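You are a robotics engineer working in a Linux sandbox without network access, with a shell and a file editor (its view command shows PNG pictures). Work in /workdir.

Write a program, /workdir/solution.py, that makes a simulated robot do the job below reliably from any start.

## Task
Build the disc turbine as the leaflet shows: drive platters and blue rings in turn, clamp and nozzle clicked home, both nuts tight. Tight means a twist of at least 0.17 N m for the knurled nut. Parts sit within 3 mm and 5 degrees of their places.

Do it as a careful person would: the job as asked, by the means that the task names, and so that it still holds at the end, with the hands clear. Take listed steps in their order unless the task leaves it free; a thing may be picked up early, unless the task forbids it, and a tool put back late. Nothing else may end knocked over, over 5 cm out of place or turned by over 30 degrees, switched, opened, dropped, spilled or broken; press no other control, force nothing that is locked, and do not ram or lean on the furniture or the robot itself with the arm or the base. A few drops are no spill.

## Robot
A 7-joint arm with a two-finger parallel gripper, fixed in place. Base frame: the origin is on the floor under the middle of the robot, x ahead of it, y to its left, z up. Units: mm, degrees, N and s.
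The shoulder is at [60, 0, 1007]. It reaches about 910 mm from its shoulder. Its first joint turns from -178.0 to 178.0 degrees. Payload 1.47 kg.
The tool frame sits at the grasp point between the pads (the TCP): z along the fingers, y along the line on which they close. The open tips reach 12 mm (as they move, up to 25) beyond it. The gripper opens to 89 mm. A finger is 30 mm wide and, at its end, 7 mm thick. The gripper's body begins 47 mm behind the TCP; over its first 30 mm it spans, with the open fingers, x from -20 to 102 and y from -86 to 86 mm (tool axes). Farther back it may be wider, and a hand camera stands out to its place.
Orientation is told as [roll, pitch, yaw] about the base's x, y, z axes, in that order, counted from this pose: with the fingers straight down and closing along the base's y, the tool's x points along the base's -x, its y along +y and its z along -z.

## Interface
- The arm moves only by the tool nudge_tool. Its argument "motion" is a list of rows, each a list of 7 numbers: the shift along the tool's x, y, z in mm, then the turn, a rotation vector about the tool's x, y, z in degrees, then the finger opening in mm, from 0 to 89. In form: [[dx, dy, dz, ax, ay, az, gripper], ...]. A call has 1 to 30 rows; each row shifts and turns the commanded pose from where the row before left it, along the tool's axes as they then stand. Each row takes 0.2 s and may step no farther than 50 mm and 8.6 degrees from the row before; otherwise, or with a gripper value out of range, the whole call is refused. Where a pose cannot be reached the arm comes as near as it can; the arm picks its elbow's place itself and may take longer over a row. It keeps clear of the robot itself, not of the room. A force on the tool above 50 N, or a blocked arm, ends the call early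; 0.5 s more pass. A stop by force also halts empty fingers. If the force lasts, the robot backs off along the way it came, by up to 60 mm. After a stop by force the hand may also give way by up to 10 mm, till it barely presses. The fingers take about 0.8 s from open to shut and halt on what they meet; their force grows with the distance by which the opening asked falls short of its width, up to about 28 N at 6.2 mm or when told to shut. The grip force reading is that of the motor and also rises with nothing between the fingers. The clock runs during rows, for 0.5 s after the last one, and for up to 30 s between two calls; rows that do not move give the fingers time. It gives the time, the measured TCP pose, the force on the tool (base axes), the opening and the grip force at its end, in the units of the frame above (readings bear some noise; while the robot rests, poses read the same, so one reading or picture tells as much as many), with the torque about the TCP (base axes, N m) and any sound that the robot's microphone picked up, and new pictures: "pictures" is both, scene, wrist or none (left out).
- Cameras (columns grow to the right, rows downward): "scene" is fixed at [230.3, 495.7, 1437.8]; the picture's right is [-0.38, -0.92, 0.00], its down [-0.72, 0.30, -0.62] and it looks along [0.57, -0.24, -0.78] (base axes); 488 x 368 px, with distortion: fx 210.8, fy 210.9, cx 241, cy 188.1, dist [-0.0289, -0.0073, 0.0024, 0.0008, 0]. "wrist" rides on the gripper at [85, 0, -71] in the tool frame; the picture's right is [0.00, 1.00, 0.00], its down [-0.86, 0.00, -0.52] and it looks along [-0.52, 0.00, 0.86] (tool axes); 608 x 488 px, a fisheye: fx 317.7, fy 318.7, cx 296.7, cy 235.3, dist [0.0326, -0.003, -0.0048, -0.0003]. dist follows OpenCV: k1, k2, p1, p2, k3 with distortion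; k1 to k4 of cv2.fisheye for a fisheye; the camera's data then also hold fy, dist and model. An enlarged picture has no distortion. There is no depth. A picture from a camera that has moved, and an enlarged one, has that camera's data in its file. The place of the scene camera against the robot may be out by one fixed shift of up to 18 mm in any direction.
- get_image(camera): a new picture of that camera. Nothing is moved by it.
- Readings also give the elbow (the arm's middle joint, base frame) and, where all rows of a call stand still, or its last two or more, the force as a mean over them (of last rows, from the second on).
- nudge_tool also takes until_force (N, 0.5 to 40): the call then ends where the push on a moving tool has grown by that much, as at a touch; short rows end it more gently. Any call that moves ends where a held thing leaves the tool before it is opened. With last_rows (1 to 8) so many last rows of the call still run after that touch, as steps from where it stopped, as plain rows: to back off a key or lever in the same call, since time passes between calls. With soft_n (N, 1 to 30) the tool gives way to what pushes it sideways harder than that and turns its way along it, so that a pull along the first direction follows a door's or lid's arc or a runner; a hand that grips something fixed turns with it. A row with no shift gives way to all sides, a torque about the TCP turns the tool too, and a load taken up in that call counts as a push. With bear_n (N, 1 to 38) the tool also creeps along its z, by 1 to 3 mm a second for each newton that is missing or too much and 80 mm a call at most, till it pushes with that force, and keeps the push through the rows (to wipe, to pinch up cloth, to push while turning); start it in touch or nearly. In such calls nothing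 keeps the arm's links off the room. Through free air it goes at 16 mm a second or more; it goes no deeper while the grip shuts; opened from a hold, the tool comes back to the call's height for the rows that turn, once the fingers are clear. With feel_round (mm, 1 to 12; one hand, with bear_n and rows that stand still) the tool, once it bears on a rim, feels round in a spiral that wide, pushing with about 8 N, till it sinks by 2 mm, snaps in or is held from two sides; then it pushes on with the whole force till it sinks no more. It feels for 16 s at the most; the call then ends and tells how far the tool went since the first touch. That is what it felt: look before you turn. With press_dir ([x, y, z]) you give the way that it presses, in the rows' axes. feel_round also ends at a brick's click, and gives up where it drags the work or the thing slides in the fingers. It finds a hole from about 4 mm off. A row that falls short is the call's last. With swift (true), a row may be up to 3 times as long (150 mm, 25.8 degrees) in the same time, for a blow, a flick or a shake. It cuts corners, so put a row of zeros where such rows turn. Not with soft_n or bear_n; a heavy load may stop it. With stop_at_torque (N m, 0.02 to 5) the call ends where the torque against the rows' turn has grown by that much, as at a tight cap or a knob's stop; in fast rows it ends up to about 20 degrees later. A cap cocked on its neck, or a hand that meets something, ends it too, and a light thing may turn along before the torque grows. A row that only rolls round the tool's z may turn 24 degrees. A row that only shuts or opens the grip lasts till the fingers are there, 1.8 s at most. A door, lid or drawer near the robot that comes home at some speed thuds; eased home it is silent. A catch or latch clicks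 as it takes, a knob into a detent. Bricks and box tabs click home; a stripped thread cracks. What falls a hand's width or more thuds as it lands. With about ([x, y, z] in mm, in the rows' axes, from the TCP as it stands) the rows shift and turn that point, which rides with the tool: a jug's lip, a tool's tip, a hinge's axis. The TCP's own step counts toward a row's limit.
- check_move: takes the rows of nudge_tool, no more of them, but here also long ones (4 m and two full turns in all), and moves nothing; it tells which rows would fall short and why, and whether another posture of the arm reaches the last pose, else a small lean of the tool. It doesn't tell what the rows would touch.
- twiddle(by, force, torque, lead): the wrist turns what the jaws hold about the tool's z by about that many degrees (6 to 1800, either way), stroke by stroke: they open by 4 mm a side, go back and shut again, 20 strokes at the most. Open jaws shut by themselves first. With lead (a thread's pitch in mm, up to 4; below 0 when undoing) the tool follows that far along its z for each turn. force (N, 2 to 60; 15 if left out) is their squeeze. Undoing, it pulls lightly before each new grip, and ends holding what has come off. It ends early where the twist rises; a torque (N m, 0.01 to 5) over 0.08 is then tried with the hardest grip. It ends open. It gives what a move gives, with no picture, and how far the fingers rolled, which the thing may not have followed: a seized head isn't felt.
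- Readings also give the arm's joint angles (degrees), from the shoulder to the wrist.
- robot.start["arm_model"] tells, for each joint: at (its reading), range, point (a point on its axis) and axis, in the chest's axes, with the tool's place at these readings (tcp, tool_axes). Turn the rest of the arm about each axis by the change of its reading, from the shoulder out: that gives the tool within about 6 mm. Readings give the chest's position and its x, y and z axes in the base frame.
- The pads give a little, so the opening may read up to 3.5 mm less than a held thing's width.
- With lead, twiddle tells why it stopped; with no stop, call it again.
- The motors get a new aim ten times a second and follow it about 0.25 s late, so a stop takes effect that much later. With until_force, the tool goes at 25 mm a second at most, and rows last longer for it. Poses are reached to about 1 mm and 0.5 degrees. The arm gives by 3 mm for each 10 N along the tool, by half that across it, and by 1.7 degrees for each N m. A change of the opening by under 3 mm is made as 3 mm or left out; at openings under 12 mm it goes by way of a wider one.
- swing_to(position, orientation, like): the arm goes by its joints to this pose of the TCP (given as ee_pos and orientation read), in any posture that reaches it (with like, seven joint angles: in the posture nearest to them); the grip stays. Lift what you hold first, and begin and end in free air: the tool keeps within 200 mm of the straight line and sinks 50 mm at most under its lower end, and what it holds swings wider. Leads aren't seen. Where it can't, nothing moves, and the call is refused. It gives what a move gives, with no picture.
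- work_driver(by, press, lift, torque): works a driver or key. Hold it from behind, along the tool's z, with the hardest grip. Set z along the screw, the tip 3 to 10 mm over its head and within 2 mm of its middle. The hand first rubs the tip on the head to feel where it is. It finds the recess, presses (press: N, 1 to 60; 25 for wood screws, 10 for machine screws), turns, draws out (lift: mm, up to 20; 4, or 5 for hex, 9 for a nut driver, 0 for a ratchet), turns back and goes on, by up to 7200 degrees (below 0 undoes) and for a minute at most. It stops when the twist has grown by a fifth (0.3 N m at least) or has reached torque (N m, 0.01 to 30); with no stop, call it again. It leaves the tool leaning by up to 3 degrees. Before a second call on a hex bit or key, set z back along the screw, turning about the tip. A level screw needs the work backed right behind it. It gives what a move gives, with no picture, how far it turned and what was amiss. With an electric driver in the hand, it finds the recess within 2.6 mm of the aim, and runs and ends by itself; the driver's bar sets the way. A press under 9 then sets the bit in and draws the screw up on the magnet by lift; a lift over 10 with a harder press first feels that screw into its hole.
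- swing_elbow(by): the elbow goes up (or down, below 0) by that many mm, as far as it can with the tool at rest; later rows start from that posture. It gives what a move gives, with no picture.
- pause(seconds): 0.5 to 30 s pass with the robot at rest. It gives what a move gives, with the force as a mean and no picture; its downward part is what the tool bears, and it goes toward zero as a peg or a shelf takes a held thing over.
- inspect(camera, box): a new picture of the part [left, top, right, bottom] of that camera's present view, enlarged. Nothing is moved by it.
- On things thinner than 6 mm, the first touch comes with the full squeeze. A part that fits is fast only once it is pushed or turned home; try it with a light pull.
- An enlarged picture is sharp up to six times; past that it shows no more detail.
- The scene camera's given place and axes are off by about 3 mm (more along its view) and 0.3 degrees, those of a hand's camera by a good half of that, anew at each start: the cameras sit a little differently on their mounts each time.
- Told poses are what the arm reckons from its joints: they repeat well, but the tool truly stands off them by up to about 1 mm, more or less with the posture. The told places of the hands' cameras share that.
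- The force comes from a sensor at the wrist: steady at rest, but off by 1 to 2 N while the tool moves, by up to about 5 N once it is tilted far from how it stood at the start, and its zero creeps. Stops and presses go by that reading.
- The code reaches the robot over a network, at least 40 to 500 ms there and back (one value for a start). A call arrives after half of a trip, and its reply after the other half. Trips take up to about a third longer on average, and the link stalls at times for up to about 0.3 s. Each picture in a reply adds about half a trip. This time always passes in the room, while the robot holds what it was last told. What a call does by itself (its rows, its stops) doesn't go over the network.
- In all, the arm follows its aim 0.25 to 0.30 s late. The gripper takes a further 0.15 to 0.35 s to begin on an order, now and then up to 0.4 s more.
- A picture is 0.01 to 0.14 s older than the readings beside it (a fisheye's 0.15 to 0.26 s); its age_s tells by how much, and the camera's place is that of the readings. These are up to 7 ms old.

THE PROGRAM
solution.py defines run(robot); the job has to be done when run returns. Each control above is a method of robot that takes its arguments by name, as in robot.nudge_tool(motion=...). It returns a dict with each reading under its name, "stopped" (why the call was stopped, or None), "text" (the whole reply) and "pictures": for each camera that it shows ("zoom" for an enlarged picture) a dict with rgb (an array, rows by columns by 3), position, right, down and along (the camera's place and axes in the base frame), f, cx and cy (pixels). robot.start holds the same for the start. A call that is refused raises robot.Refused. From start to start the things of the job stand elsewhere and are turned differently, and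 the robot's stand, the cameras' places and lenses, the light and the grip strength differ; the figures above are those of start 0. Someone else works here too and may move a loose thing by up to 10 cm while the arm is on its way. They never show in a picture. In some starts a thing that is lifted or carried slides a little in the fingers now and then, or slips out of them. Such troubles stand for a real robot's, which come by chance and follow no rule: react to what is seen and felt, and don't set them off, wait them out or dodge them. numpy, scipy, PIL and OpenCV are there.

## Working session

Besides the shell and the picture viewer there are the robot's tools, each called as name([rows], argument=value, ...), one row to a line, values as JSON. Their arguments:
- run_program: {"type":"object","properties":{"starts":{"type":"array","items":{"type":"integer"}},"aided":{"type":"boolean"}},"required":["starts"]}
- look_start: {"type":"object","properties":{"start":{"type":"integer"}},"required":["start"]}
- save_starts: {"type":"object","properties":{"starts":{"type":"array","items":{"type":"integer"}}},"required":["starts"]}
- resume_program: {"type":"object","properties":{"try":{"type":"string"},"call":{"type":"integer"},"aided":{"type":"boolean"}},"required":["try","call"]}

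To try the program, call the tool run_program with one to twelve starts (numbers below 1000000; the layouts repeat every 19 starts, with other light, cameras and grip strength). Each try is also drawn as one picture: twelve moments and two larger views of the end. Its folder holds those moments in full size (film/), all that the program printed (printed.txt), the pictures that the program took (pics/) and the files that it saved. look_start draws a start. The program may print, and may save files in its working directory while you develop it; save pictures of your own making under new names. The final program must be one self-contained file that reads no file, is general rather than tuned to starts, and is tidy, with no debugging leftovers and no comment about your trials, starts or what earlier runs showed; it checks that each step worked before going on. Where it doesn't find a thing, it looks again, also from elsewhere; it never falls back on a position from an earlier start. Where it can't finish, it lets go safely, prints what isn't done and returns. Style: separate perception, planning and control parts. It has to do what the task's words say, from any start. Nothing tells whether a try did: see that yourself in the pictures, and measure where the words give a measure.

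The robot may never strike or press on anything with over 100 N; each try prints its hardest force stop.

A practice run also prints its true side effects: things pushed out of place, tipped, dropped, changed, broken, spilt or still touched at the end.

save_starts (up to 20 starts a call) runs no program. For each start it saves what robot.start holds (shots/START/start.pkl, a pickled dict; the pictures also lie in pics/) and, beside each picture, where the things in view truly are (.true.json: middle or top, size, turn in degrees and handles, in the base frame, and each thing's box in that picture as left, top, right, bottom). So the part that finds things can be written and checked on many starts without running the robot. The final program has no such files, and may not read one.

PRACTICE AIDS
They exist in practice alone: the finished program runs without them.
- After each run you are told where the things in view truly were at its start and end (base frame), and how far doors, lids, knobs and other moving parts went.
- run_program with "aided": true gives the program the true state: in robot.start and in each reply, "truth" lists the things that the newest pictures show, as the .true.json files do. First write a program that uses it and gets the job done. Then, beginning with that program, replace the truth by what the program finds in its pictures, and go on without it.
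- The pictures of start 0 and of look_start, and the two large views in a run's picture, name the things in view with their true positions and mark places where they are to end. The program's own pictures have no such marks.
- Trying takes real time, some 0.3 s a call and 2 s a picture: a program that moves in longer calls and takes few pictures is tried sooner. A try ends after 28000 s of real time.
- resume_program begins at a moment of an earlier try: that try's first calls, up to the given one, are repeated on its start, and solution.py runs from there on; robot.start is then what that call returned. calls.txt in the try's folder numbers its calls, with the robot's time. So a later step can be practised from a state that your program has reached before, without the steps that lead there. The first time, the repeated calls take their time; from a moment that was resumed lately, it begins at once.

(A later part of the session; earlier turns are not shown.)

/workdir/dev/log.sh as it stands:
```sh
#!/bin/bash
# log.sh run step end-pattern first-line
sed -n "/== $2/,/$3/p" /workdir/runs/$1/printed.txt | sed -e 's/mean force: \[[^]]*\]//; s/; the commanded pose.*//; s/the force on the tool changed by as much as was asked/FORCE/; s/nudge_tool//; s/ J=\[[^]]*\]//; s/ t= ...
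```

```bash
cd /workdir; for s in 55 56; do echo "--- $s"; grep -E "^[a-z]+( [0-9])?: |^==" runs/020_start$s/printed.txt; done; W=170 dev/log.sh 020_start55 "nozzle" "== cover" | head -150
```

```text
--- 55
== casing
== nozzle
drop: at [565. 252. 879.]
nozzle: dropped for the test
nozzle: it is not on its seat
nozzle: the fingers met something
drag: [617. 275. 778.] [10. 39.  0.]
nozzle: it did not go in
nozzle: it did not go in
nozzle: it did not go in
defeat: the nozzle could not be fitted
== cover
cover: it is no longer where it was seen
drop: at [636. 143. 880.]
cover: dropped for the test
--- 56
== casing
casing: the fingers met something
drag: [585.  67. 809.] [ -0. -40.   0.]
casing: the fingers met something
drag: [637.  73. 809.] [ 20. -35.   0.]
casing: the fingers met something
drag: [657.  41. 809.] [ 28. -28.   0.]
== nozzle
drop: at [446. 298. 880.]
nozzle: dropped for the test
drag: [433. 276. 778.] [ 28. -28.   0.]
nozzle: the fingers did not close on it
drag: [436. 276. 778.] [ 35. -20.   0.]
nozzle: it did not go in
nozzle: it did not go in
nozzle: it did not go in
nozzle: it did not go in
defeat: the nozzle could not be fitted
== cover
drop: at [756. 286. 861.]
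cover: dropped for the test
== nozzle
 grasps 6 cost 1.0 lean 0 side 30 0.1s
#132 {16} p=[707.9,221.1,879.6] o=[0.1,0.0,109.0] F=[0.1,-0.3,-0.2] T=[0.05,0.02,0.0] w=25.9 
 fit nozzle score 0.70 at [708.35 221.73 739.27] yaw 47.7 tilt 0.0 change [ 0.54 0.58 -0.36 0. -0. -1.53]
 grasps 6 cost 0.9 lean 0 side 31 0.1s
#134 {5} p=[708.6,221.7,879.9] o=[0.0,0.0,107.7] F=[0.0,-0.1,-0.4] T=[0.02,0.02,0.0] w=25.9 
#135 {19,uf: 6.0} p=[708.1,221.8,806.1] o=[0.1,0.0,107.7] F=[-0.4,-0.1,-0.4] T=[0.02,-0.05,0.0] w=25.9 
 lower [-0.2 0.1 31.6]
 fit nozzle score 0.59 at [708.43 221.72 739.92] yaw 47.9 tilt 0.0 change [ 0.08 -0.01 0.64 -0. -0. 0.17]
#137 {10,uf: 6.0} p=[708.2,221.3,775.0] o=[0.1,0.0,107.7] F=[-0.5,0.2,-0.1] T=[-0.03,-0.06,0.01] w=25.9 
 lower [-0.2 -0.4 -0.2]
#138 {1} p=[708.2,221.3,775.1] o=[0.1,0.0,107.7] F=[-0.2,0.1,-0.1] T=[-0.03,0.01,0.0] w=14.1 
#139 {10} p=[708.7,221.7,880.7] o=[0.0,0.0,107.7] F=[0.1,0.1,-0.9] T=[-0.03,0.02,0.01] w=14.1 
#140 {10} p=[564.9,251.5,879.0] o=[-0.2,0.0,132.3] F=[0.0,-0.3,-0.4] T=[0.04,0.0,0.0] w=25.9 
#141 pause {'seconds': 2} p=[565.3,251.5,879.4] o=[-0.2,0.0,132.3] F=[-0.3,-0.3,-0.2] T=[0.04,-0.03,0.01] w=25.9 
 truth air nozzle [614,271,747,90] y139.0
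drop: at [565. 252. 879.]
nozzle: dropped for the test
#143 {1} p=[565.3,251.5,879.4] o=[-0.2,0.0,132.3] F=[-0.3,-0.3,-0.1] T=[0.06,-0.04,0.0] w=25.9 
#144 {5} p=[565.3,251.5,879.4] o=[-0.2,0.0,132.3] F=[-0.1,-0.1,0.1] T=[0.02,-0.01,0.0] w=25.9 
#145 {5} p=[565.3,251.5,879.4] o=[-0.2,0.0,132.3] F=[0.0,-0.4,0.0] T=[0.06,0.01,0.0] w=25.9 
 fit nozzle score 0.17 at [567.13 251.24 794.45] yaw 130.8 tilt 2.4 change [ 1.27 -1.03 -3.04 0.79 -2.31 -1.9 ]
nozzle: it is not on its seat
#147 {5} p=[565.3,251.5,879.4] o=[-0.2,0.0,132.3] F=[-0.3,0.0,-0.3] T=[0.01,-0.03,0.0] w=25.9 
#148 {10} p=[560.9,250.0,900.6] o=[0.0,0.1,91.6] F=[-0.3,-0.1,-0.3] T=[0.02,-0.03,0.0] w=89.0 
#150 {30} p=[560.9,249.9,900.8] o=[-0.1,-0.1,-41.0] F=[-0.1,0.1,-0.2] T=[-0.03,-0.01,0.01] w=89.0 
#151 {3} p=[561.2,250.2,900.6] o=[-0.1,-0.1,-38.6] F=[-0.3,-0.3,-0.2] T=[0.04,-0.03,0.01] w=89.0 
 stray nozzle near [565. 252. 790.] score 0.00 mid [565.22 252.06 806.23] tilt 0 82s
#153 {21} p=[-25.6,482.4,950.8] o=[-0.2,10.0,9.8] F=[0.2,0.1,-0.7] T=[-0.01,0.07,-0.01] w=89.0 
#155 {8} p=[144.7,482.4,950.8] o=[-0.2,10.1,-9.8] F=[-0.1,-0.3,-0.8] T=[0.04,0.01,-0.01] w=89.0 
#157 {8} p=[305.3,425.2,950.4] o=[-0.2,10.2,-29.9] F=[-0.2,0.0,-0.6] T=[0.01,-0.01,0.0] w=89.0 
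#159 {8} p=[435.5,315.5,950.1] o=[-0.1,10.2,-50.1] F=[-0.5,0.2,-0.7] T=[-0.02,-0.04,0.0] w=89.0 
#161 {8} p=[520.1,167.8,949.3] o=[0.1,9.8,-69.8] F=[-0.5,0.0,-0.5] T=[0.01,-0.05,-0.01] w=89.0 
#163 {8} p=[550.5,0.0,949.4] o=[-0.1,10.2,-89.7] F=[-0.6,0.2,-0.3] T=[-0.02,-0.08,-0.01] w=89.0 
#165 {8} p=[520.5,-166.8,950.4] o=[-0.1,10.3,-110.1] F=[-0.9,-0.1,-0.4] T=[0.03,-0.12,-0.01] w=89.0 
#167 {8} p=[435.4,-314.8,949.4] o=[-0.1,10.1,-130.1] F=[-0.5,-0.5,-0.3] T=[0.09,-0.05,0.01] w=89.0 
#169 {8} p=[304.6,-423.3,950.3] o=[0.1,9.8,-150.0] F=[-0.6,-0.4,-0.2] T=[0.07,-0.07,0.01] w=89.0 
#171 {21} p=[503.9,207.3,980.1] o=[0.0,0.0,-65.1] F=[0.1,-0.3,-0.5] T=[0.05,0.01,0.01] w=89.0 
#172 swing_to {'position': [504.39,206.53,980.0],'orientation': [0.0,0.0,-65.12],'like': [24.89,0.0,0.0,110.0,0.0,70.0,-89.99]} p=[504.0,206.8,980.0] o=[0.0,0.1,-65.1] F=
#173 {8} p=[618.8,269.6,900.2] o=[0.0,0.0,-39.1] F=[0.0,-0.2,-0.5] T=[0.03,0.01,0.0] w=89.0 
#175 {30} p=[618.5,270.0,900.1] o=[0.0,-0.1,93.5] F=[-0.2,-0.7,-0.2] T=[0.1,-0.02,0.0] w=89.0 
#176 {3} p=[618.7,269.8,900.3] o=[0.0,-0.1,91.0] F=[-0.3,-0.1,-0.2] T=[0.01,-0.03,0.0] w=89.0 
 stray nozzle near [614. 268. 745.] score 0.54 mid [615.27 270.84 746.31] tilt 90 40s
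 grasps 760 cost 153.8 lean 10 side 157 1.6s
#178 {22} p=[623.7,279.8,880.0] o=[0.1,-5.0,-131.4] F=[0.0,-0.1,-0.3] T=[0.02,0.02,0.0] w=19.8 
 fit nozzle score 0.61 at [604.84 258.89 746.04] yaw 138.6 tilt 89.6 change [-0.02 -0.13 -0.16 0.08 -0.11 0.05]
 grasps 760 cost 152.3 lean 10 side 157 1.5s
#180 {5} p=[623.7,279.9,879.9] o=[0.1,-5.0,-131.4] F=[-0.1,-0.1,-0.1] T=[0.02,-0.01,0.0] w=19.8 
#181 {22,uf: 6.0} p=[623.2,279.2,788.6] o=[0.1,-5.0,-131.4] F=[0.0,0.1,-0.2] T=[-0.01,0.02,0.0] w=19.8 
 lower [-0. -0.6 22.1]
 fit nozzle score 0.67 at [604.59 259.01 745.92] yaw 138.6 tilt 89.2 change [-0.25 0.11 -0.02 0.29 -0.25 -0. ]
#183 {8,uf: 6.0} p=[622.5,279.3,778.6] o=[0.1,-4.5,-131.4] F=[-0.1,0.8,0.5] T=[-0.03,-0.03,0.02] w=19.8 stopped in row 6: FORCE
 lower [-0.4 -0.5 12.1]
nozzle: the fingers met something
#184 {9} p=[622.6,279.2,879.2] o=[0.0,-4.5,-131.4] F=[0.0,0.0,-0.6] T=[0.0,0.02,0.0] w=19.8 
#185 {17} p=[617.3,271.9,898.9] o=[-0.2,-0.1,-39.3] F=[-0.3,0.2,-0.5] T=[-0.03,-0.02,0.0] w=89.0 
 truth knurled nut [645,260,750,0] y-55.0
#187 {30} p=[616.7,271.2,899.6] o=[0.1,-0.1,93.7] F=[-0.3,-0.2,-0.5] T=[0.03,-0.03,0.0] w=89.0 
#188 {3} p=[616.7,271.3,899.5] o=[0.1,-0.1,91.1] F=[-0.5,0.0,-0.4] T=[0.0,-0.06,0.01] w=89.0 
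 stray nozzle near [615. 271. 746.] score 0.48 mid [615.14 270.93 746.41] tilt 90 84s
 grasps 760 cost 193.6 lean 10 side 158 1.4s
drag: [617. 275. 778.] [10. 39. 0.]
#190 {7} p=[616.8,275.0,878.8] o=[-0.2,0.3,71.1] F=[-0.3,0.0,-0.6] T=[0.01,-0.02,0.0] w=0.0 
#191 {30,uf: 3.0} p=[617.1,274.7,778.1] o=[0.3,0.1,71.1] F=[-0.5,-0.1,0.3] T=[0.01,-0.06,0.0] w=0.0 stopped in row 30: FORCE
 lower [ 0.3 -0.2 0.1]
#192 {14,'bear_n': 4.0,uf: 12.0} p=[627.5,313.6,777.9] o=[0.2,0.2,71.1] F=[-0.9,-1.7,3.4] T=[-0.09,-0.05,0.01] w=0.0 
#193 {7} p=[627.5,314.1,878.1] o=[0.1,-0.1,71.2] F=[-0.2,-0.3,-0.8] T=[0.05,-0.02,-0.01] w=0.0 
#194 {7} p=[626.2,297.6,898.2] o=[0.0,0.0,92.8] F=[-0.5,0.2,-1.0] T=[-0.03,-0.05,0.0] w=88.3 
 truth air nozzle [625,306,747,90] y139.0
#196 {30} p=[625.9,297.7,898.4] o=[0.2,0.0,-39.9] F=[-0.4,-0.3,-0.5] T=[0.04,-0.05,0.01] w=88.3 
#197 {3} p=[626.1,297.3,898.1] o=[0.1,0.0,-37.1] F=[-0.6,-0.3,-0.4] T=[0.04,-0.08,0.0] w=88.3 
 stray nozzle near [622. 294. 746.] score 0.48 mid [625.85 305.21 746.23] tilt 90 76s
 grasps 760 cost 95.5 lean 0 side 159 1.0s
#199 {16} p=[618.9,298.6,878.7] o=[0.3,0.1,-131.3] F=[-0.5,-0.1,-0.3] T=[0.02,-0.04,0.0] w=19.5 
 fit nozzle score 0.61 at [615.43 293.1 746.03] yaw 138.7 tilt 89.9 change [-0.01 -0.28 -0.17 0.01 -0.1 -0.05]
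 grasps 760 cost 95.4 lean 0 side 159 1.1s
#201 {5} p=[618.3,298.0,878.5] o=[0.3,0.1,-131.3] F=[-0.3,0.0,-0.6] T=[0.01,-0.03,-0.01] w=19.5 
#202 {22,uf: 6.0} p=[619.1,297.7,787.7] o=[-0.2,0.0,-131.3] F=[-0.5,-0.5,-0.5] T=[0.07,-0.05,0.0] w=19.5 
 lower [-0.3 0.1 22.6]
 fit nozzle score 0.65 at [615.31 293.27 745.82] yaw 138.6 tilt 89.1 change [-0.11 0.16 0. 0.62 -0.47 -0.04]
#204 {8,uf: 6.0} p=[619.2,297.6,765.3] o=[-0.2,0.7,-131.3] F=[-1.0,-0.5,1.3] T=[0.01,-0.04,-0.01] w=19.5 
 lower [0.1 0. 0.4]
#205 {1} p=[619.6,297.3,765.3] o=[-0.1,0.8,-131.3] F=[0.5,-1.0,2.1] T=[0.0,-0.09,-0.01] w=16.0 
#206 {11} p=[618.4,297.6,880.5] o=[-0.3,0.7,-131.3] F=[-0.4,-0.1,-0.8] T=[0.02,-0.02,0.0] w=16.0 
 truth air nozzle [625,305,862,90] y139.0
 fit nozzle score 0.67 at [615.2 292.79 860.54] yaw 139.0 tilt 88.7 change [ 0.16 0.82 0.4 0.15 0.47 -0.41]
#208 {27} p=[599.7,-34.8,880.2] o=[0.1,59.9,-123.6] F=[-2.0,-0.7,-1.2] T=[0.17,-0.19,-0.16] w=16.0 
 truth air nozzle [611,-17,879,31] y147.0
 fit nozzle score 0.70 at [607.27 -23.94 865.33] yaw 146.6 tilt 29.3 change [-0.25 -0.58 -1.03 0.15 0.29 0.17]
#210 {5} p=[599.4,-34.8,878.6] o=[0.0,60.3,-123.7] F=[-2.4,-0.7,-1.2] T=[0.16,-0.23,-0.2] w=16.0 
#211 {30,uf: 3.5} p=[599.3,-34.8,771.0] o=[0.0,60.3,-123.7] F=[-2.4,-0.7,-1.1] T=[0.14,-0.21,-0.2] w=16.0 
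#212 {15,uf: 3.5} p=[599.3,-34.8,765.1] o=[0.0,60.3,-123.6] F=[-2.4,-0.8,-0.5] T=[0.16,-0.23,-0.2] w=16.0 stopped in row 11: FORCE
 lower [-0.3 -0.6 -0.2]
#213 {1} p=[599.3,-34.8,765.1] o=[0.0,60.3,-123.6] F=[-2.5,-0.6,-1.0] T=[0.15,-0.23,-0.21] w=25.6 
#214 {9} p=[599.0,-34.4,879.7] o=[0.0,60.3,-123.6] F=[-2.6,-0.5,-1.3] T=[0.16,-0.27,-0.24] w=25.6 
#215 {22} p=[619.5,-18.2,900.3] o=[0.2,-0.1,-66.7] F=[-0.4,-0.2,-0.6] T=[0.03,-0.04,0.0] w=89.0 
 truth air nozzle [621,-3,747,90] y146.0
#217 {30} p=[619.0,-18.4,900.1] o=[-0.2,0.0,65.6] F=[-0.6,-0.5,-0.3] T=[0.07,-0.05,-0.01] w=89.0 
#218 {3} p=[619.6,-18.2,899.8] o=[-0.2,-0.1,63.4] F=[-0.7,-0.4,-0.4] T=[0.06,-0.08,-0.01] w=89.0 
 stray nozzle near [611. -17. 764.] score 0.51 mid [621.6 -3.34 746.22] tilt 90 81s
 grasps 760 cost 76.3 lean 15 side 124 1.0s
#220 {27} p=[629.3,7.9,880.2] o=[0.1,-9.9,-123.7] F=[0.0,-0.1,-0.6] T=[-0.01,0.04,-0.01] w=19.5 
 fit nozzle score 0.65 at [613. -16.57 745.99] yaw 146.1 tilt 89.6 change [ 0.19 -0.15 -0.13 0.38 -0.39 0. ]
 grasps 760 cost 75.8 lean 15 side 124 1.1s
#222 {5} p=[629.3,8.0,880.1] o=[0.1,-9.9,-123.8] F=[0.1,0.0,-0.5] T=[-0.01,0.05,-0.01] w=19.5 
#223 {22,uf: 6.0} p=[629.0,7.6,787.3] o=[0.1,-9.9,-123.8] F=[0.2,-0.3,-0.4] T=[0.03,0.07,-0.01] w=19.5 
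 lower [-0.7 -0.7 19.8]
 fit nozzle score 0.69 at [612.84 -16.52 746.15] yaw 146.2 tilt 89.4 change [-0.18 0.06 0.22 0.18 -0.14 0.09]
#225 {8,uf: 6.0} p=[628.9,7.3,767.1] o=[0.1,-9.9,-123.8] F=[-0.2,-0.3,-0.4] T=[0.03,0.01,0.0] w=19.5 
 lower [-0.5 -1. -0.7]
#226 {1} p=[628.7,7.3,768.8] o=[0.0,-10.0,-123.8] F=[-1.3,0.0,2.6] T=[0.01,0.13,-0.02] w=15.4 
#227 {11} p=[629.0,7.7,880.0] o=[0.1,-9.9,-123.7] F=[-0.1,-0.3,-1.0] T=[0.03,0.02,-0.01] w=14.4 
 truth air nozzle [622,-3,858,91] y145.0
 fit nozzle score 0.42 at [611.87 -17.93 855.49] yaw 144.8 tilt 91.0 change [-1.86 0.23 2.48 -5.86 -1.76 2.64]
 fit nozzle score 0.39 at [611.1 -19.06 854.81] yaw 144.8 tilt 91.6 change [-3.07 0.23 3.49 -5.84 -2.33 2.65]
#230 {16} p=[599.5,-35.3,880.2] o=[0.0,59.8,-123.7] F=[-2.4,-0.8,-1.1] T=[0.15,-0.22,-0.19] w=14.4 
 truth air nozzle [608,-21,861,21] y128.0
 fit nozzle score 0.62 at [605.47 -25.75 846.4 ] yaw 128.5 tilt 19.9 change [ 2.56 -0.29 -2.97 -12.03 1.08 1.79]
#232 {5} p=[599.5,-35.3,880.3] o=[0.0,59.8,-123.7] F=[-2.0,-0.8,-1.2] T=[0.15,-0.19,-0.16] w=14.4 
#233 {30,uf: 3.5} p=[599.4,-34.4,780.1] o=[0.0,59.8,-123.7] F=[-2.3,-1.0,-0.7] T=[0.11,-0.18,-0.16] w=14.4 
#234 {14,uf: 3.5} p=[599.3,-34.6,775.6] o=[0.0,59.8,-123.7] F=[-2.3,-0.9,-0.1] T=[0.15,-0.22,-0.19] w=14.4 stopped in row 10: FORCE
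 lower [-0.3 -0.4 0.7]
#235 {1} p=[599.3,-34.6,775.6] o=[0.0,59.8,-123.7] F=[-2.4,-0.5,-1.0] T=[0.14,-0.23,-0.21] w=25.9 
#236 {9} p=[598.8,-34.4,879.9] o=[0.0,60.3,-123.8] F=[-2.7,-1.0,-1.2] T=[0.2,-0.26,-0.21] w=25.9 
#237 {22} p=[598.9,-21.2,900.2] o=[-0.2,0.2,-67.3] F=[-0.5,-0.2,-0.4] T=[0.02,-0.05,-0.01] w=89.0 
 truth air nozzle [628,-12,747,90] y156.0
#239 {30} p=[599.1,-20.8,900.3] o=[0.0,-0.2,65.4] F=[-0.7,-0.3,-0.2] T=[0.04,-0.07,0.0] w=89.0 
#240 {3} p=[599.1,-20.9,900.1] o=[0.0,-0.2,62.5] F=[-0.2,-0.2,-0.3] T=[0.03,0.01,-0.01] w=89.0 
 stray nozzle near [609. -21. 757.] score 0.51 mid [627.67 -12.15 746.89] tilt 90 93s
 grasps 760 cost 64.2 lean 60 side 294 1.0s
#242 {15} p=[632.3,0.0,880.2] o=[-0.3,59.7,65.4] F=[1.8,0.5,-1.7] T=[-0.23,0.25,-0.2] w=20.5 
 fit nozzle score 0.60 at [621.91 -26.27 746.72] yaw 156.1 tilt 90.3 change [ 0.62 0.28 -0.24 -0.13 -0.45 0.35]
 grasps 760 cost 63.5 lean 60 side 294 1.0s
#244 {5} p=[633.4,-0.7,880.2] o=[-0.1,60.2,66.1] F=[1.9,0.5,-1.6] T=[-0.22,0.25,-0.21] w=20.5 
#245 {22,uf: 6.0} p=[633.2,0.5,788.0] o=[-0.1,60.2,66.1] F=[1.4,0.7,-1.9] T=[-0.26,0.23,-0.15] w=20.5 
 lower [-0.5 0.1 21.1]
 fit nozzle score 0.59 at [621.62 -26.33 746.54] yaw 156.1 tilt 90.0 change [-0.3 -0.06 -0.11 0.23 -0.18 0.05]
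#247 {8,uf: 6.0} p=[632.8,-0.3,766.6] o=[-0.3,59.7,66.0] F=[1.5,0.2,-2.1] T=[-0.27,0.26,-0.19] w=20.5 
 lower [-0.5 -0.5 -0.3]
#248 {1} p=[633.2,0.6,766.6] o=[-0.3,59.7,65.9] F=[1.4,0.3,-1.9] T=[-0.23,0.23,-0.16] w=16.0 
#249 {11} p=[633.0,0.4,880.1] o=[-0.4,59.6,65.9] F=[1.5,0.5,-2.3] T=[-0.27,0.26,-0.17] w=16.0 
#250 {30} p=[598.5,189.2,879.4] o=[0.1,-0.2,-146.7] F=[-0.8,0.0,-0.5] T=[0.0,-0.08,-0.01] w=16.0 
#251 {18} p=[561.1,271.3,879.7] o=[0.1,-30.4,-77.1] F=[0.4,-0.2,-1.0] T=[-0.02,0.08,-0.04] w=16.0 
 truth air nozzle [565,252,866,0] y73.0
 fit nozzle score 0.50 at [566.16 249.37 848.87] yaw 12.8 tilt 2.6 change [-1.71 -0.07 2.82 -0.09 2.71 0.15]
 fit base score 0.60 at [527.42 217.48 739.76] yaw 132.7 tilt 0.0 change [-0.08 0.23 0.13 -0.01 -0.01 -0.04]
 fit base score 0.60 at [527.42 217.5 739.79] yaw 132.7 tilt 0.0 change [-0.08 0.25 0.15 -0. -0.01 -0.03]
#254 {24,uf: 6.0} p=[559.6,275.8,828.4] o=[-0.1,-33.0,-77.0] F=[0.4,-0.2,0.3] T=[-0.06,0.09,-0.07] w=16.0 stopped in row 20: FORCE
 lower [-0.4 0.2 8.1]
#255 {4} p=[559.2,275.1,834.4] o=[-0.1,-32.9,-77.0] F=[0.2,0.2,-0.9] T=[-0.07,0.04,-0.03] w=16.0 
```

```bash
cd /workdir; cat src/g_plan.py
```

```text
# ======================================================================================
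# Planning
# ======================================================================================

TRAVEL_HEIGHT = BENCH_HEIGHT + 140  # of the TCP; any held part then passes over the studs
LEANS = np.arange(-30, 61, 5)
AWKWARD = 45.0  # cost from which a pose of the hand is too close to something, or to a limit of the arm


@dataclass(frozen=True)
class Step:
    """One part of the leaflet; its seat is told in the frame of the part that takes it."""
    name: str
    kind: Kind
    onto: Kind
    seat: tuple
    entry: float            # height of the part's underside at which it meets its pin or socket
    fastening: str = ""
    landing: float = 0.0    # how far short of its seat it rests until it is fastened

    @property
    def depth(self):
        return self.entry - self.seat[2]


def assembly_steps():
    """The steps of the leaflet, in their order."""
    steps, stack = [Step("hub", HUB, BASE, (0, 0, COLLAR_TOP), SPINDLE_TOP)], FLANGE_TOP
    for layer in range(PLATTER.count + RING.count):
        kind = RING if layer % 2 else PLATTER
        steps.append(Step(f"{kind.name} {layer // 2 + 1}", kind, HUB, (0, 0, stack), HUB_SHOULDER))
        stack += kind.shape.height + 0.05
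    rim = PLATE_TOP + CASING_TOP
    return steps + [
        Step("clamp", CLAMP, HUB, (0, 0, stack + 0.5), HUB_TOP - 3.4, "press", 2.0),
        Step("casing", CASING, BASE, (0, 0, PLATE_TOP), STUD_TOP),
        Step("nozzle", NOZZLE, CASING, (0, INLET_Y, INLET_TOP - SPIGOT_LENGTH - 0.5), INLET_TOP, "plug", 5.0),
        Step("cover", COVER, BASE, (0, 0, rim), STUD_TOP),
        Step("nut 1", NUT, BASE, (-STUD_X, 0, rim + COVER_THICKNESS), STUD_TOP, "thread", 6.0),
        Step("nut 2", NUT, BASE, (STUD_X, 0, rim + COVER_THICKNESS), STUD_TOP, "thread", 6.0)]


class Layout:
    """What stands where."""

    def __init__(self):
        self.bench, self.bench_map, self.base = BENCH_HEIGHT, None, None
        self.loose, self.fitted = [], []  # fitted parts are told in the frame of the turbine's base
        self.homes = np.zeros((0, 3))     # where the parts stood at first
        self.holders = []                 # points on the boards that hold the platters and the rings

    def things(self):
        fitted = [Thing(thing.kind, self.base.pose @ thing.pose, 1.0) for thing in self.fitted]
        return [self.base, *fitted, *self.loose]

    def obstacles(self):
        return cKDTree(np.vstack(self.holders + [carry(thing.pose, thing.kind.shape.skin) for thing in self.things()]))

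    def seat_of(self, step):
        frame = next((thing.pose for thing in self.fitted if thing.kind is step.onto), np.eye(4))
        return self.base.pose @ upright(*frame[:3, 3], yaw_of(frame)) @ make_pose(step.seat)

    def add_fitted(self, thing):
        self.fitted.append(Thing(thing.kind, inverse(self.base.pose) @ thing.pose))

    def floor_under(self, thing):
        """Height of what a part lies on; the pegs on which platters and rings wait leave room below them."""
        lowest = thing.points[:, 2].min()
        return self.bench if thing.kind.rest and abs(lowest - self.bench - thing.kind.rest) < 1.8 else lowest


def hand_axes(yaw, lean=0.0):
    """Fingers down, leaning about the line on which they close; a positive lean lifts the camera."""
    return turn((0, 0, yaw)) @ FINGERS_DOWN @ turn((0, lean, 0))


def hand_yaw(tool):
    return float(np.degrees(np.arctan2(-tool[0, 1], tool[1, 1])))


def slant_of(hold):
    """The lean of the hand at which a part with this pose in the tool frame is upright."""
    return float(np.degrees(np.arctan2(hold[0, 2], -hold[2, 2])))


def over(tool):
    return raised(tool, TRAVEL_HEIGHT - tool[2, 3])


def eased(count):
    """Shares of a way at which its steps end, for a gentle start and stop."""
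    speed = np.minimum(np.minimum(np.arange(1, count + 1), np.arange(count, 0, -1)), 3)
    return np.cumsum(speed) / speed.sum()


def straight(start, goal, stride, gentle=False):
    """Poses on a straight line, up to its end."""
    gap = inverse(start) @ goal
    count = int(max(np.linalg.norm(gap[:3, 3]) / stride, np.linalg.norm(turn_vector(gap[:3, :3])) / 8.0)) + 1
    shares = eased(count + 2) if gentle else np.arange(1, count + 1) / count
    return [between(start, goal, share) for share in shares]


class Workspace:
    """Where the hand can go. Its side is its turn from having the camera towards the shoulder."""

    def __init__(self, start):
        points, axes = (np.array(start["arm_model"][key], float) for key in ("point", "axis"))
        self.shoulder = np.array(start["chest position"]) + points[1] @ np.array(start["chest axes"])
        self.upper_arm, self.forearm = np.linalg.norm(points[[3, 5]] - points[[1, 3]], axis=1)
        self.crank = np.radians(angle_between(points[5] - points[3], axes[4]))
        hand = np.array(start["arm_model"]["tcp"]) - points[5]
        self.hand_length, self.wrist_offset = hand @ axes[6], np.linalg.norm(np.cross(hand, axes[6]))

    def polar(self, pose):
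        x, y = pose[:2, 3] - self.shoulder[:2]
        return float(np.degrees(np.arctan2(y, x))), float(np.hypot(x, y))

    def side_of(self, tool):
        return (self.polar(tool)[0] - hand_yaw(tool)) % 360

    def pose_at(self, azimuth, radius, height, side, lean=0.0):
        position = self.shoulder * LEVEL + radius * heading(azimuth) + UP * height
        return make_pose(position, hand_axes(azimuth - side, lean))

    def posture(self, tool):
        """By how many mm the arm, elbow up, could stretch further, and the angles of its three wrist joints."""
        fingers, forearm = tool[:3, 2], heading(self.polar(tool)[0]) - 0.5 * UP
        for _ in range(3):
            offset = self.wrist_offset * unit(forearm - fingers * (forearm @ fingers))
            wrist = tool[:3, 3] - self.hand_length * fingers - offset - self.shoulder
            distance, outwards = np.linalg.norm(wrist), unit(wrist * LEVEL)
            cosine = (self.forearm ** 2 + distance ** 2 - self.upper_arm ** 2) / (2 * self.forearm * distance)
            pitch = np.arcsin(wrist[2] / distance) - np.arccos(min(cosine, 1)) - self.crank
            forearm = np.cos(pitch) * outwards + np.sin(pitch) * UP
        hinge = np.cross(forearm, fingers)
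        return (self.upper_arm + self.forearm - distance, angle_about(forearm, np.cross(UP, outwards), hinge),
                angle_between(forearm, fingers), angle_about(fingers, hinge, -tool[:3, 1]))

    def arc(self, start, goal, stride):
        """Poses on an arc round the shoulder, on which the wrist does not run into its end stop."""
        def values(tool):
            lean = turn_vector(hand_axes(hand_yaw(tool)).T @ tool[:3, :3])
            return np.array([*self.polar(tool), tool[2, 3], self.side_of(tool), *lean])

        first, last = values(start), values(goal)
        change = last - first
        length = np.linalg.norm([np.radians(change[0]) * max(first[1], last[1]), *change[1:3]])
        angle = abs(change[0] - change[3]) + np.linalg.norm(change[4:])
        shares = eased(int(max(length / stride, angle / 8.0)) + 3)
        return [self.pose_at(*row[:4]) @ make_pose(axes=turn(row[4:])) for row in first + np.outer(shares, change)]

    def route(self, start, goal, stride):
        """The way to a pose; a hand that leans or reaches far is drawn in and set upright for it."""
        def righted(tool):
            azimuth, radius = self.polar(tool)
            return self.pose_at(azimuth, min(radius, 640), tool[2, 3], np.clip(self.side_of(tool), 30, 330))

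        turning = np.linalg.norm(turn_vector(start[:3, :3].T @ goal[:3, :3])) > 30 or flat_distance(start, goal) > 60
        strained = [tool for tool in (start, goal) if lean_of(tool) > 22 or self.polar(tool)[1] > 680]
        stops = [start, *map(righted, strained if turning else []), goal]
        return [pose for a, b in zip(stops, stops[1:]) for pose in self.arc(a, b, stride)]


def mirrored(x, y, z):
    """A grid of points on both sides of the hand."""
    half = grid_of(x, y, z)[:, :3]
    return np.vstack([half, half * (1, -1, 1)])


@lru_cache(maxsize=None)
def hand_outline(opening):
    """Points on the outside of the fingers, and on the gripper, its camera and the wrist, in the tool frame."""
    tip = tip_reach(opening)
    fingers = mirrored(around(15, 5), opening / 2 + np.array([0, 4.5, 9]), tip - np.arange(5, 49, 6))
    links = mirrored(around(18, 6), opening / 2 + np.arange(0, 43, 6), [tip - 52, tip - 65])
    body = mirrored(np.arange(-20, 21, 8), np.arange(0, 50, 8), [-47])
    camera = mirrored(np.arange(24, 105, 8), np.arange(0, 25, 8), [-48, -75])
    wrist = mirrored([-42, 42], [0, 15, 30], np.arange(-240, -70, 20))
    return fingers, np.vstack([links, body, camera, wrist])


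def opening_for(kind):
    return min(kind.width + 12, WIDEST_OPENING)


@dataclass
class Grasp:
    tool: np.ndarray   # where the hand takes the part
    opening: float     # with which it gets there
    cost: float


def resemblance(tool, other):
    """From 0 to 1: how alike two poses of the hand are, whichever way round its fingers stand."""
    return np.abs(np.diag(tool[:3, :3].T @ other[:3, :3])).prod() ** 8 * (flat_distance(tool, other) < 25)


class Planner:
    """Chooses how the hand stands when it looks at a part, takes it, fits it or puts it down."""
    PAD = grid_of(around(14, 1), 0, np.arange(0.5, 20, 0.25))[:, :3]  # across a finger, and back from its tip

    def __init__(self, space, layout):
        self.space, self.layout = space, layout
        self.failed = []  # poses in which the hand has tried in vain to take the present part

    def rating(self, opening):
        """A function that tells how awkward a pose of the hand is among the things as they now stand."""
        tree, bench_map = self.layout.obstacles(), self.layout.bench_map

        def crowding(tool):
            fingers, body = (carry(tool, points) for points in hand_outline(round(opening)))
            gaps = np.array([tree.query(points, distance_upper_bound=20)[0].min() - margin
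                             for points, margin in ((np.vstack([fingers, fingers + 25 * UP]), 0), (body, 4))])
            heights, overhang = body[:, 2] - self.layout.bench, bench_map.overhang(body)
            return (np.sum(100 * ramp(gaps, 4, 0) + 4 * ramp(gaps, 14, 4))
                    + 100 * ramp(heights.min(), 12, 4) + 25 * (bench_map.clutter(body) * ramp(heights, 52, 30)).max()
                    + 100 * ramp(overhang - np.maximum(0.5 * heights - 20, 0), 0, 20).max() + 0.1 * overhang.max())

        def strain(tool):
            spare, twist, bend, roll = np.array([self.space.posture(pose) for pose in (tool, over(tool))]).T
            play, near = 180 - np.abs(roll).max(), self.space.polar(tool)[1] < 400
            wound = abs(roll[0] + 180 - self.space.side_of(tool)) > 120
            return (100 * ramp(spare.min(), 8, -10) + 6 * ramp(spare.min(), 20, 8)
                    + 100 * (ramp(play, 29, 10) + wound) + ((play - (90 if near else 60)) / 70) ** 2
                    + lean_of(tool) * (0.25 + 2 * ramp(bend.min(), 25, 12) + 2 * ramp(np.abs(twist).max(), 95, 120)))

        return lambda tool: crowding(tool) + strain(tool)

    def viewpoints(self, point):
        """Two poses from which the camera sees a point from different sides."""
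        (azimuth, radius), cost = self.space.polar(make_pose(point)), self.rating(WIDEST_OPENING)
        return [min((self.space.pose_at(azimuth, reach, TRAVEL_HEIGHT + 20, side) for reach in range(280, 661, 20)),
                    key=lambda tool: cost(tool) + 0.1 * abs(self.space.polar(tool)[1] - radius))
                for side in (65, 295)]

    def closing_lines(self, thing):
        """Directions, square to a part's axis and nearly level, in which the fingers may close on it."""
        axis = thing.pose[:3, 2]
        if thing.kind.grip_yaws and (thing.kind is not NOZZLE or tilt_of(thing.pose) < 30):
            return [thing.pose[:3, :3] @ heading(yaw + 90) for yaw in thing.kind.grip_yaws]
        level = unit(np.cross(axis + 1e-6 * heading(self.space.polar(thing.pose)[0]), UP))
        lines = [turn(axis * angle) @ level for angle in np.arange(0, 360, 7.5)]
        return [line for line in lines if abs(line[2]) < 0.3]

    def bite(self, thing, axes, lowest, edge):
        """The pose in which the pads cover a part's waist best, and by what area; edge +-1 takes it with their side."""
        kind, axis = thing.kind, thing.pose[:3, 2]
        corners = np.stack([(self.PAD * (-1, 0, 1) + (x, 0, 0)) @ axes.T for x in (-16, 16)])
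        allowed = thing.waist[2] + corners[..., 2] - abs(axes[2, 1]) * (kind.width / 2 + 7) >= lowest
        allowed &= edge * self.PAD[:, 0] >= 10 * abs(edge)
        if axes[:, 2] @ axis < -0.2:
            allowed &= corners @ axis >= (kind.tips - kind.waist if tilt_of(thing.pose) < 55 else -17)
        area = (16 - np.abs(self.PAD[:, 0])) * self.PAD[:, 2] * allowed.all(0)
        across, _, back = self.PAD[area.argmax()]
        return make_pose(thing.waist - axes @ (across, 0, tip_reach(kind.width) - back), axes), area.max()

    def grasps(self, thing, floor):
        """Ways to take a part, the best first. A thin part that lies flat is pinched with the fingers' corners."""
        top, wide, tree = thing.points[:, 2].max(), opening_for(thing.kind), self.layout.obstacles()
        width = thing.kind.width
        shut_tips = mirrored(around(15, 3), width / 2 + np.array([4.5, 8]), tip_reach(width) - 1.5)

        def options(opening, leans, edges):
            rating, fingers = self.rating(opening), hand_outline(round(opening))[0]
            for line, lean, edge in product(self.closing_lines(thing), leans, edges):
                down = unit(line * line[2] - UP)
                axes = np.column_stack([np.cross(line, down), line, down]) @ turn((0, lean, 0))
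                tool, area = self.bite(thing, axes, min(floor + 0.7, top - 3.5), edge)
                slant = slant_of(inverse(tool) @ thing.pose)
                left_over = abs(slant - np.clip(slant, LEANS[0], LEANS[-1]))
                access = (rating(tool) + 5 * self.layout.bench_map.clutter(carry(tool, fingers)).mean()
                          + 60 * ramp(tree.query(carry(tool, shut_tips))[0].min(), 2.4, 1.2)
                          + (wide - opening) * (0.5 + 8 * abs(line[2])))
                risk = (60 / (area + 0.1) + 60 * (top - floor < 3) * ramp(abs(lean), 25, 10)
                        + 40 * sum(resemblance(tool, other) for other in self.failed))
                righting = 0.3 * abs(slant) + left_over + 30 * ramp(left_over, 0, thing.kind.steady)
                yield Grasp(tool, opening, access + risk + righting)

        found = list(options(wide, [0], [0]))
        if tilt_of(thing.pose) > 3 or min(grasp.cost for grasp in found) > 14:
            found += options(wide, LEANS[LEANS != 0], [0])
        if min(grasp.cost for grasp in found) > AWKWARD or self.failed:
            found += options(thing.kind.width + 6, LEANS, (-1, 0, 1))
        return sorted(found, key=lambda grasp: grasp.cost)

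    def give(self, kind, tool):
        """Under a push the arm gives outwards; this is the cost of pads that do not face that way."""
        return 6 * np.cos(np.radians(self.space.side_of(tool))) ** 2 if kind is NOZZLE else 0.0

    def upright_grasp(self, thing):
        """The grasp by which a part on its seat is pushed or screwed home."""
        return min(self.grasps(thing, self.layout.bench),
                   key=lambda grasp: grasp.cost + 5 * lean_of(grasp.tool) + self.give(thing.kind, grasp.tool))

    def fitting(self, kind, hold, seat, side, cost=None):
        """The best of the turns that a held part may have on its seat, as a pose, and its cost."""
        cost = cost or self.rating(opening_for(kind))

        def total(yaw):
            tool = seat @ upright(0, 0, 0, yaw) @ inverse(hold)
            extra = self.give(kind, tool) + 20 * bool(kind.period and yaw % min(kind.period, 180))
            if kind is CASING:  # its inlet has to stay within easy reach
                extra += 10 * ramp(self.space.polar(tool @ hold @ upright(0, INLET_Y, 0))[1], 620, 700)
            return cost(tool) + abs(self.space.side_of(tool) - side) / 100 + extra

        least, yaw = min((total(yaw), yaw) for yaw in range(0, 360, 180 if kind.large else 10))
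        return upright(0, 0, 0, yaw), least

    def best_grasp(self, thing, seat, side):
        """The grasp that suits both the place where a part lies and its seat."""
        cost = self.rating(opening_for(thing.kind))

        def total(grasp):
            grasp_side = self.space.side_of(grasp.tool)
            hold = inverse(grasp.tool) @ thing.pose
            hidden = 2 * abs(hold[0, 0]) if thing.kind is COVER else 1.5 * hold[0, 1] if thing.kind is CASING else 0
            return (grasp.cost + hidden + abs(grasp_side - side) / 100
                    + min(self.fitting(thing.kind, hold, seat, grasp_side, cost)[1], 2 * AWKWARD))

        return min(self.grasps(thing, self.layout.floor_under(thing))[:24], key=total)

    def dragging(self, thing):
        """The pose in which shut fingers bear on a hemmed-in part, and the shift that takes it into the open."""
        tree, cost, skin = self.layout.obstacles(), self.rating(0), carry(thing.pose, thing.kind.shape.skin)

        def room(shift):
            gaps = [min(tree.query(skin + share * shift + 3 * UP)[0].min() / share, 25) for share in (0.2, 0.5, 1)]
            return sum(gaps) - 40 * self.layout.bench_map.clutter(skin + 1.5 * shift).mean()

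        way, options = max((40 * heading(angle) for angle in range(0, 360, 15)), key=room), []
        for point, side in product([skin.mean(0), *skin[::1 + len(skin) // 30]], range(30, 331, 15)):
            tool = self.space.pose_at(*self.space.polar(make_pose(point)), tip_reach(0), side)
            under = skin[(np.abs(carry(inverse(tool), skin)[:, :2]) < (14, 6)).all(1)]
            if len(under):
                options.append(raised(tool, under[:, 2].max()))
        return min(options, key=lambda tool: cost(tool) + cost(shifted(tool, way / 2))
                   + flat_distance(tool, make_pose(skin.mean(0) + way / 8))), way

    def tipping(self, thing, side):
        """The poses between which shut fingers tip a part that lies on its side onto its underside."""
        start = self.pressing(carry(thing.pose, UP * (thing.kind.shape.height + 24)) + 5 * UP, 0.0, side)
        return start, shifted(start, 30 * UP - 65 * unit(thing.pose[:3, 2] * LEVEL))

    def resting_place(self, kind, hold, start):
        """The pose of the hand that puts a held part on bare bench, as nearly upright as can be."""
        homes, cost = self.layout.homes, self.rating(opening_for(kind))
        spots = np.vstack([(share * homes[:, None] + (1 - share) * homes).reshape(-1, 3) for share in (0.1, 0.3, 0.45)])
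        radius = np.linalg.norm((spots - self.space.shoulder)[:, :2], axis=1)
        gaps = [np.linalg.norm((spots - thing.waist)[:, :2], axis=1) - thing.kind.shape.radius
                for thing in self.layout.things()]
        merit = np.min([self.layout.bench_map.elbow_room(spots), *gaps], 0) - 0.2 * np.abs(radius - 500)
        options = []
        for spot in spots[np.argsort(-merit)[:30:3]]:
            for side in range(30, 331, 15):
                lean = np.clip(slant_of(hold), LEANS[0], LEANS[-1])
                tool = self.space.pose_at(*self.space.polar(make_pose(spot)), 0, side, lean)
                tips = [(x, 0, tip_reach(kind.width)) for x in (-15, 15)]
                lowest = carry(tool, np.vstack([tips, carry(hold, kind.shape.points)]))[:, 2].min()
                options.append(raised(tool, self.layout.bench - lowest))
        return min(options, key=lambda tool: cost(tool) + flat_distance(tool, start) / 200)

    def pressing(self, point, opening, side):
        """The upright pose of the hand in which its finger tips rest on a point."""
        cost, place = self.rating(opening), self.space.polar(make_pose(point))
        tools = [self.space.pose_at(*place, point[2] + tip_reach(opening), other) for other in range(30, 331, 15)]
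        return min(tools, key=lambda tool: cost(tool) + abs(self.space.side_of(tool) - side) / 100)

    def stroke(self, tool, back, forth):
        """The longest run of turns about the hand's axis, within the limits, that keeps it clear."""
        cost, runs = self.rating(opening_for(NUT)), [[]]
        angles = np.arange(back, forth + 1, 5.0)
        costs = [cost(tool @ upright(0, 0, 0, angle)) for angle in angles]
        for angle, value in zip(angles, costs):
            if value < min(costs) + 15:
                runs[-1].append(angle)
            else:
                runs.append([])
        best = max(runs, key=lambda run: len(run) + 100 * any(abs(angle) <= 5 for angle in run))
        return best[0], best[-1]
```

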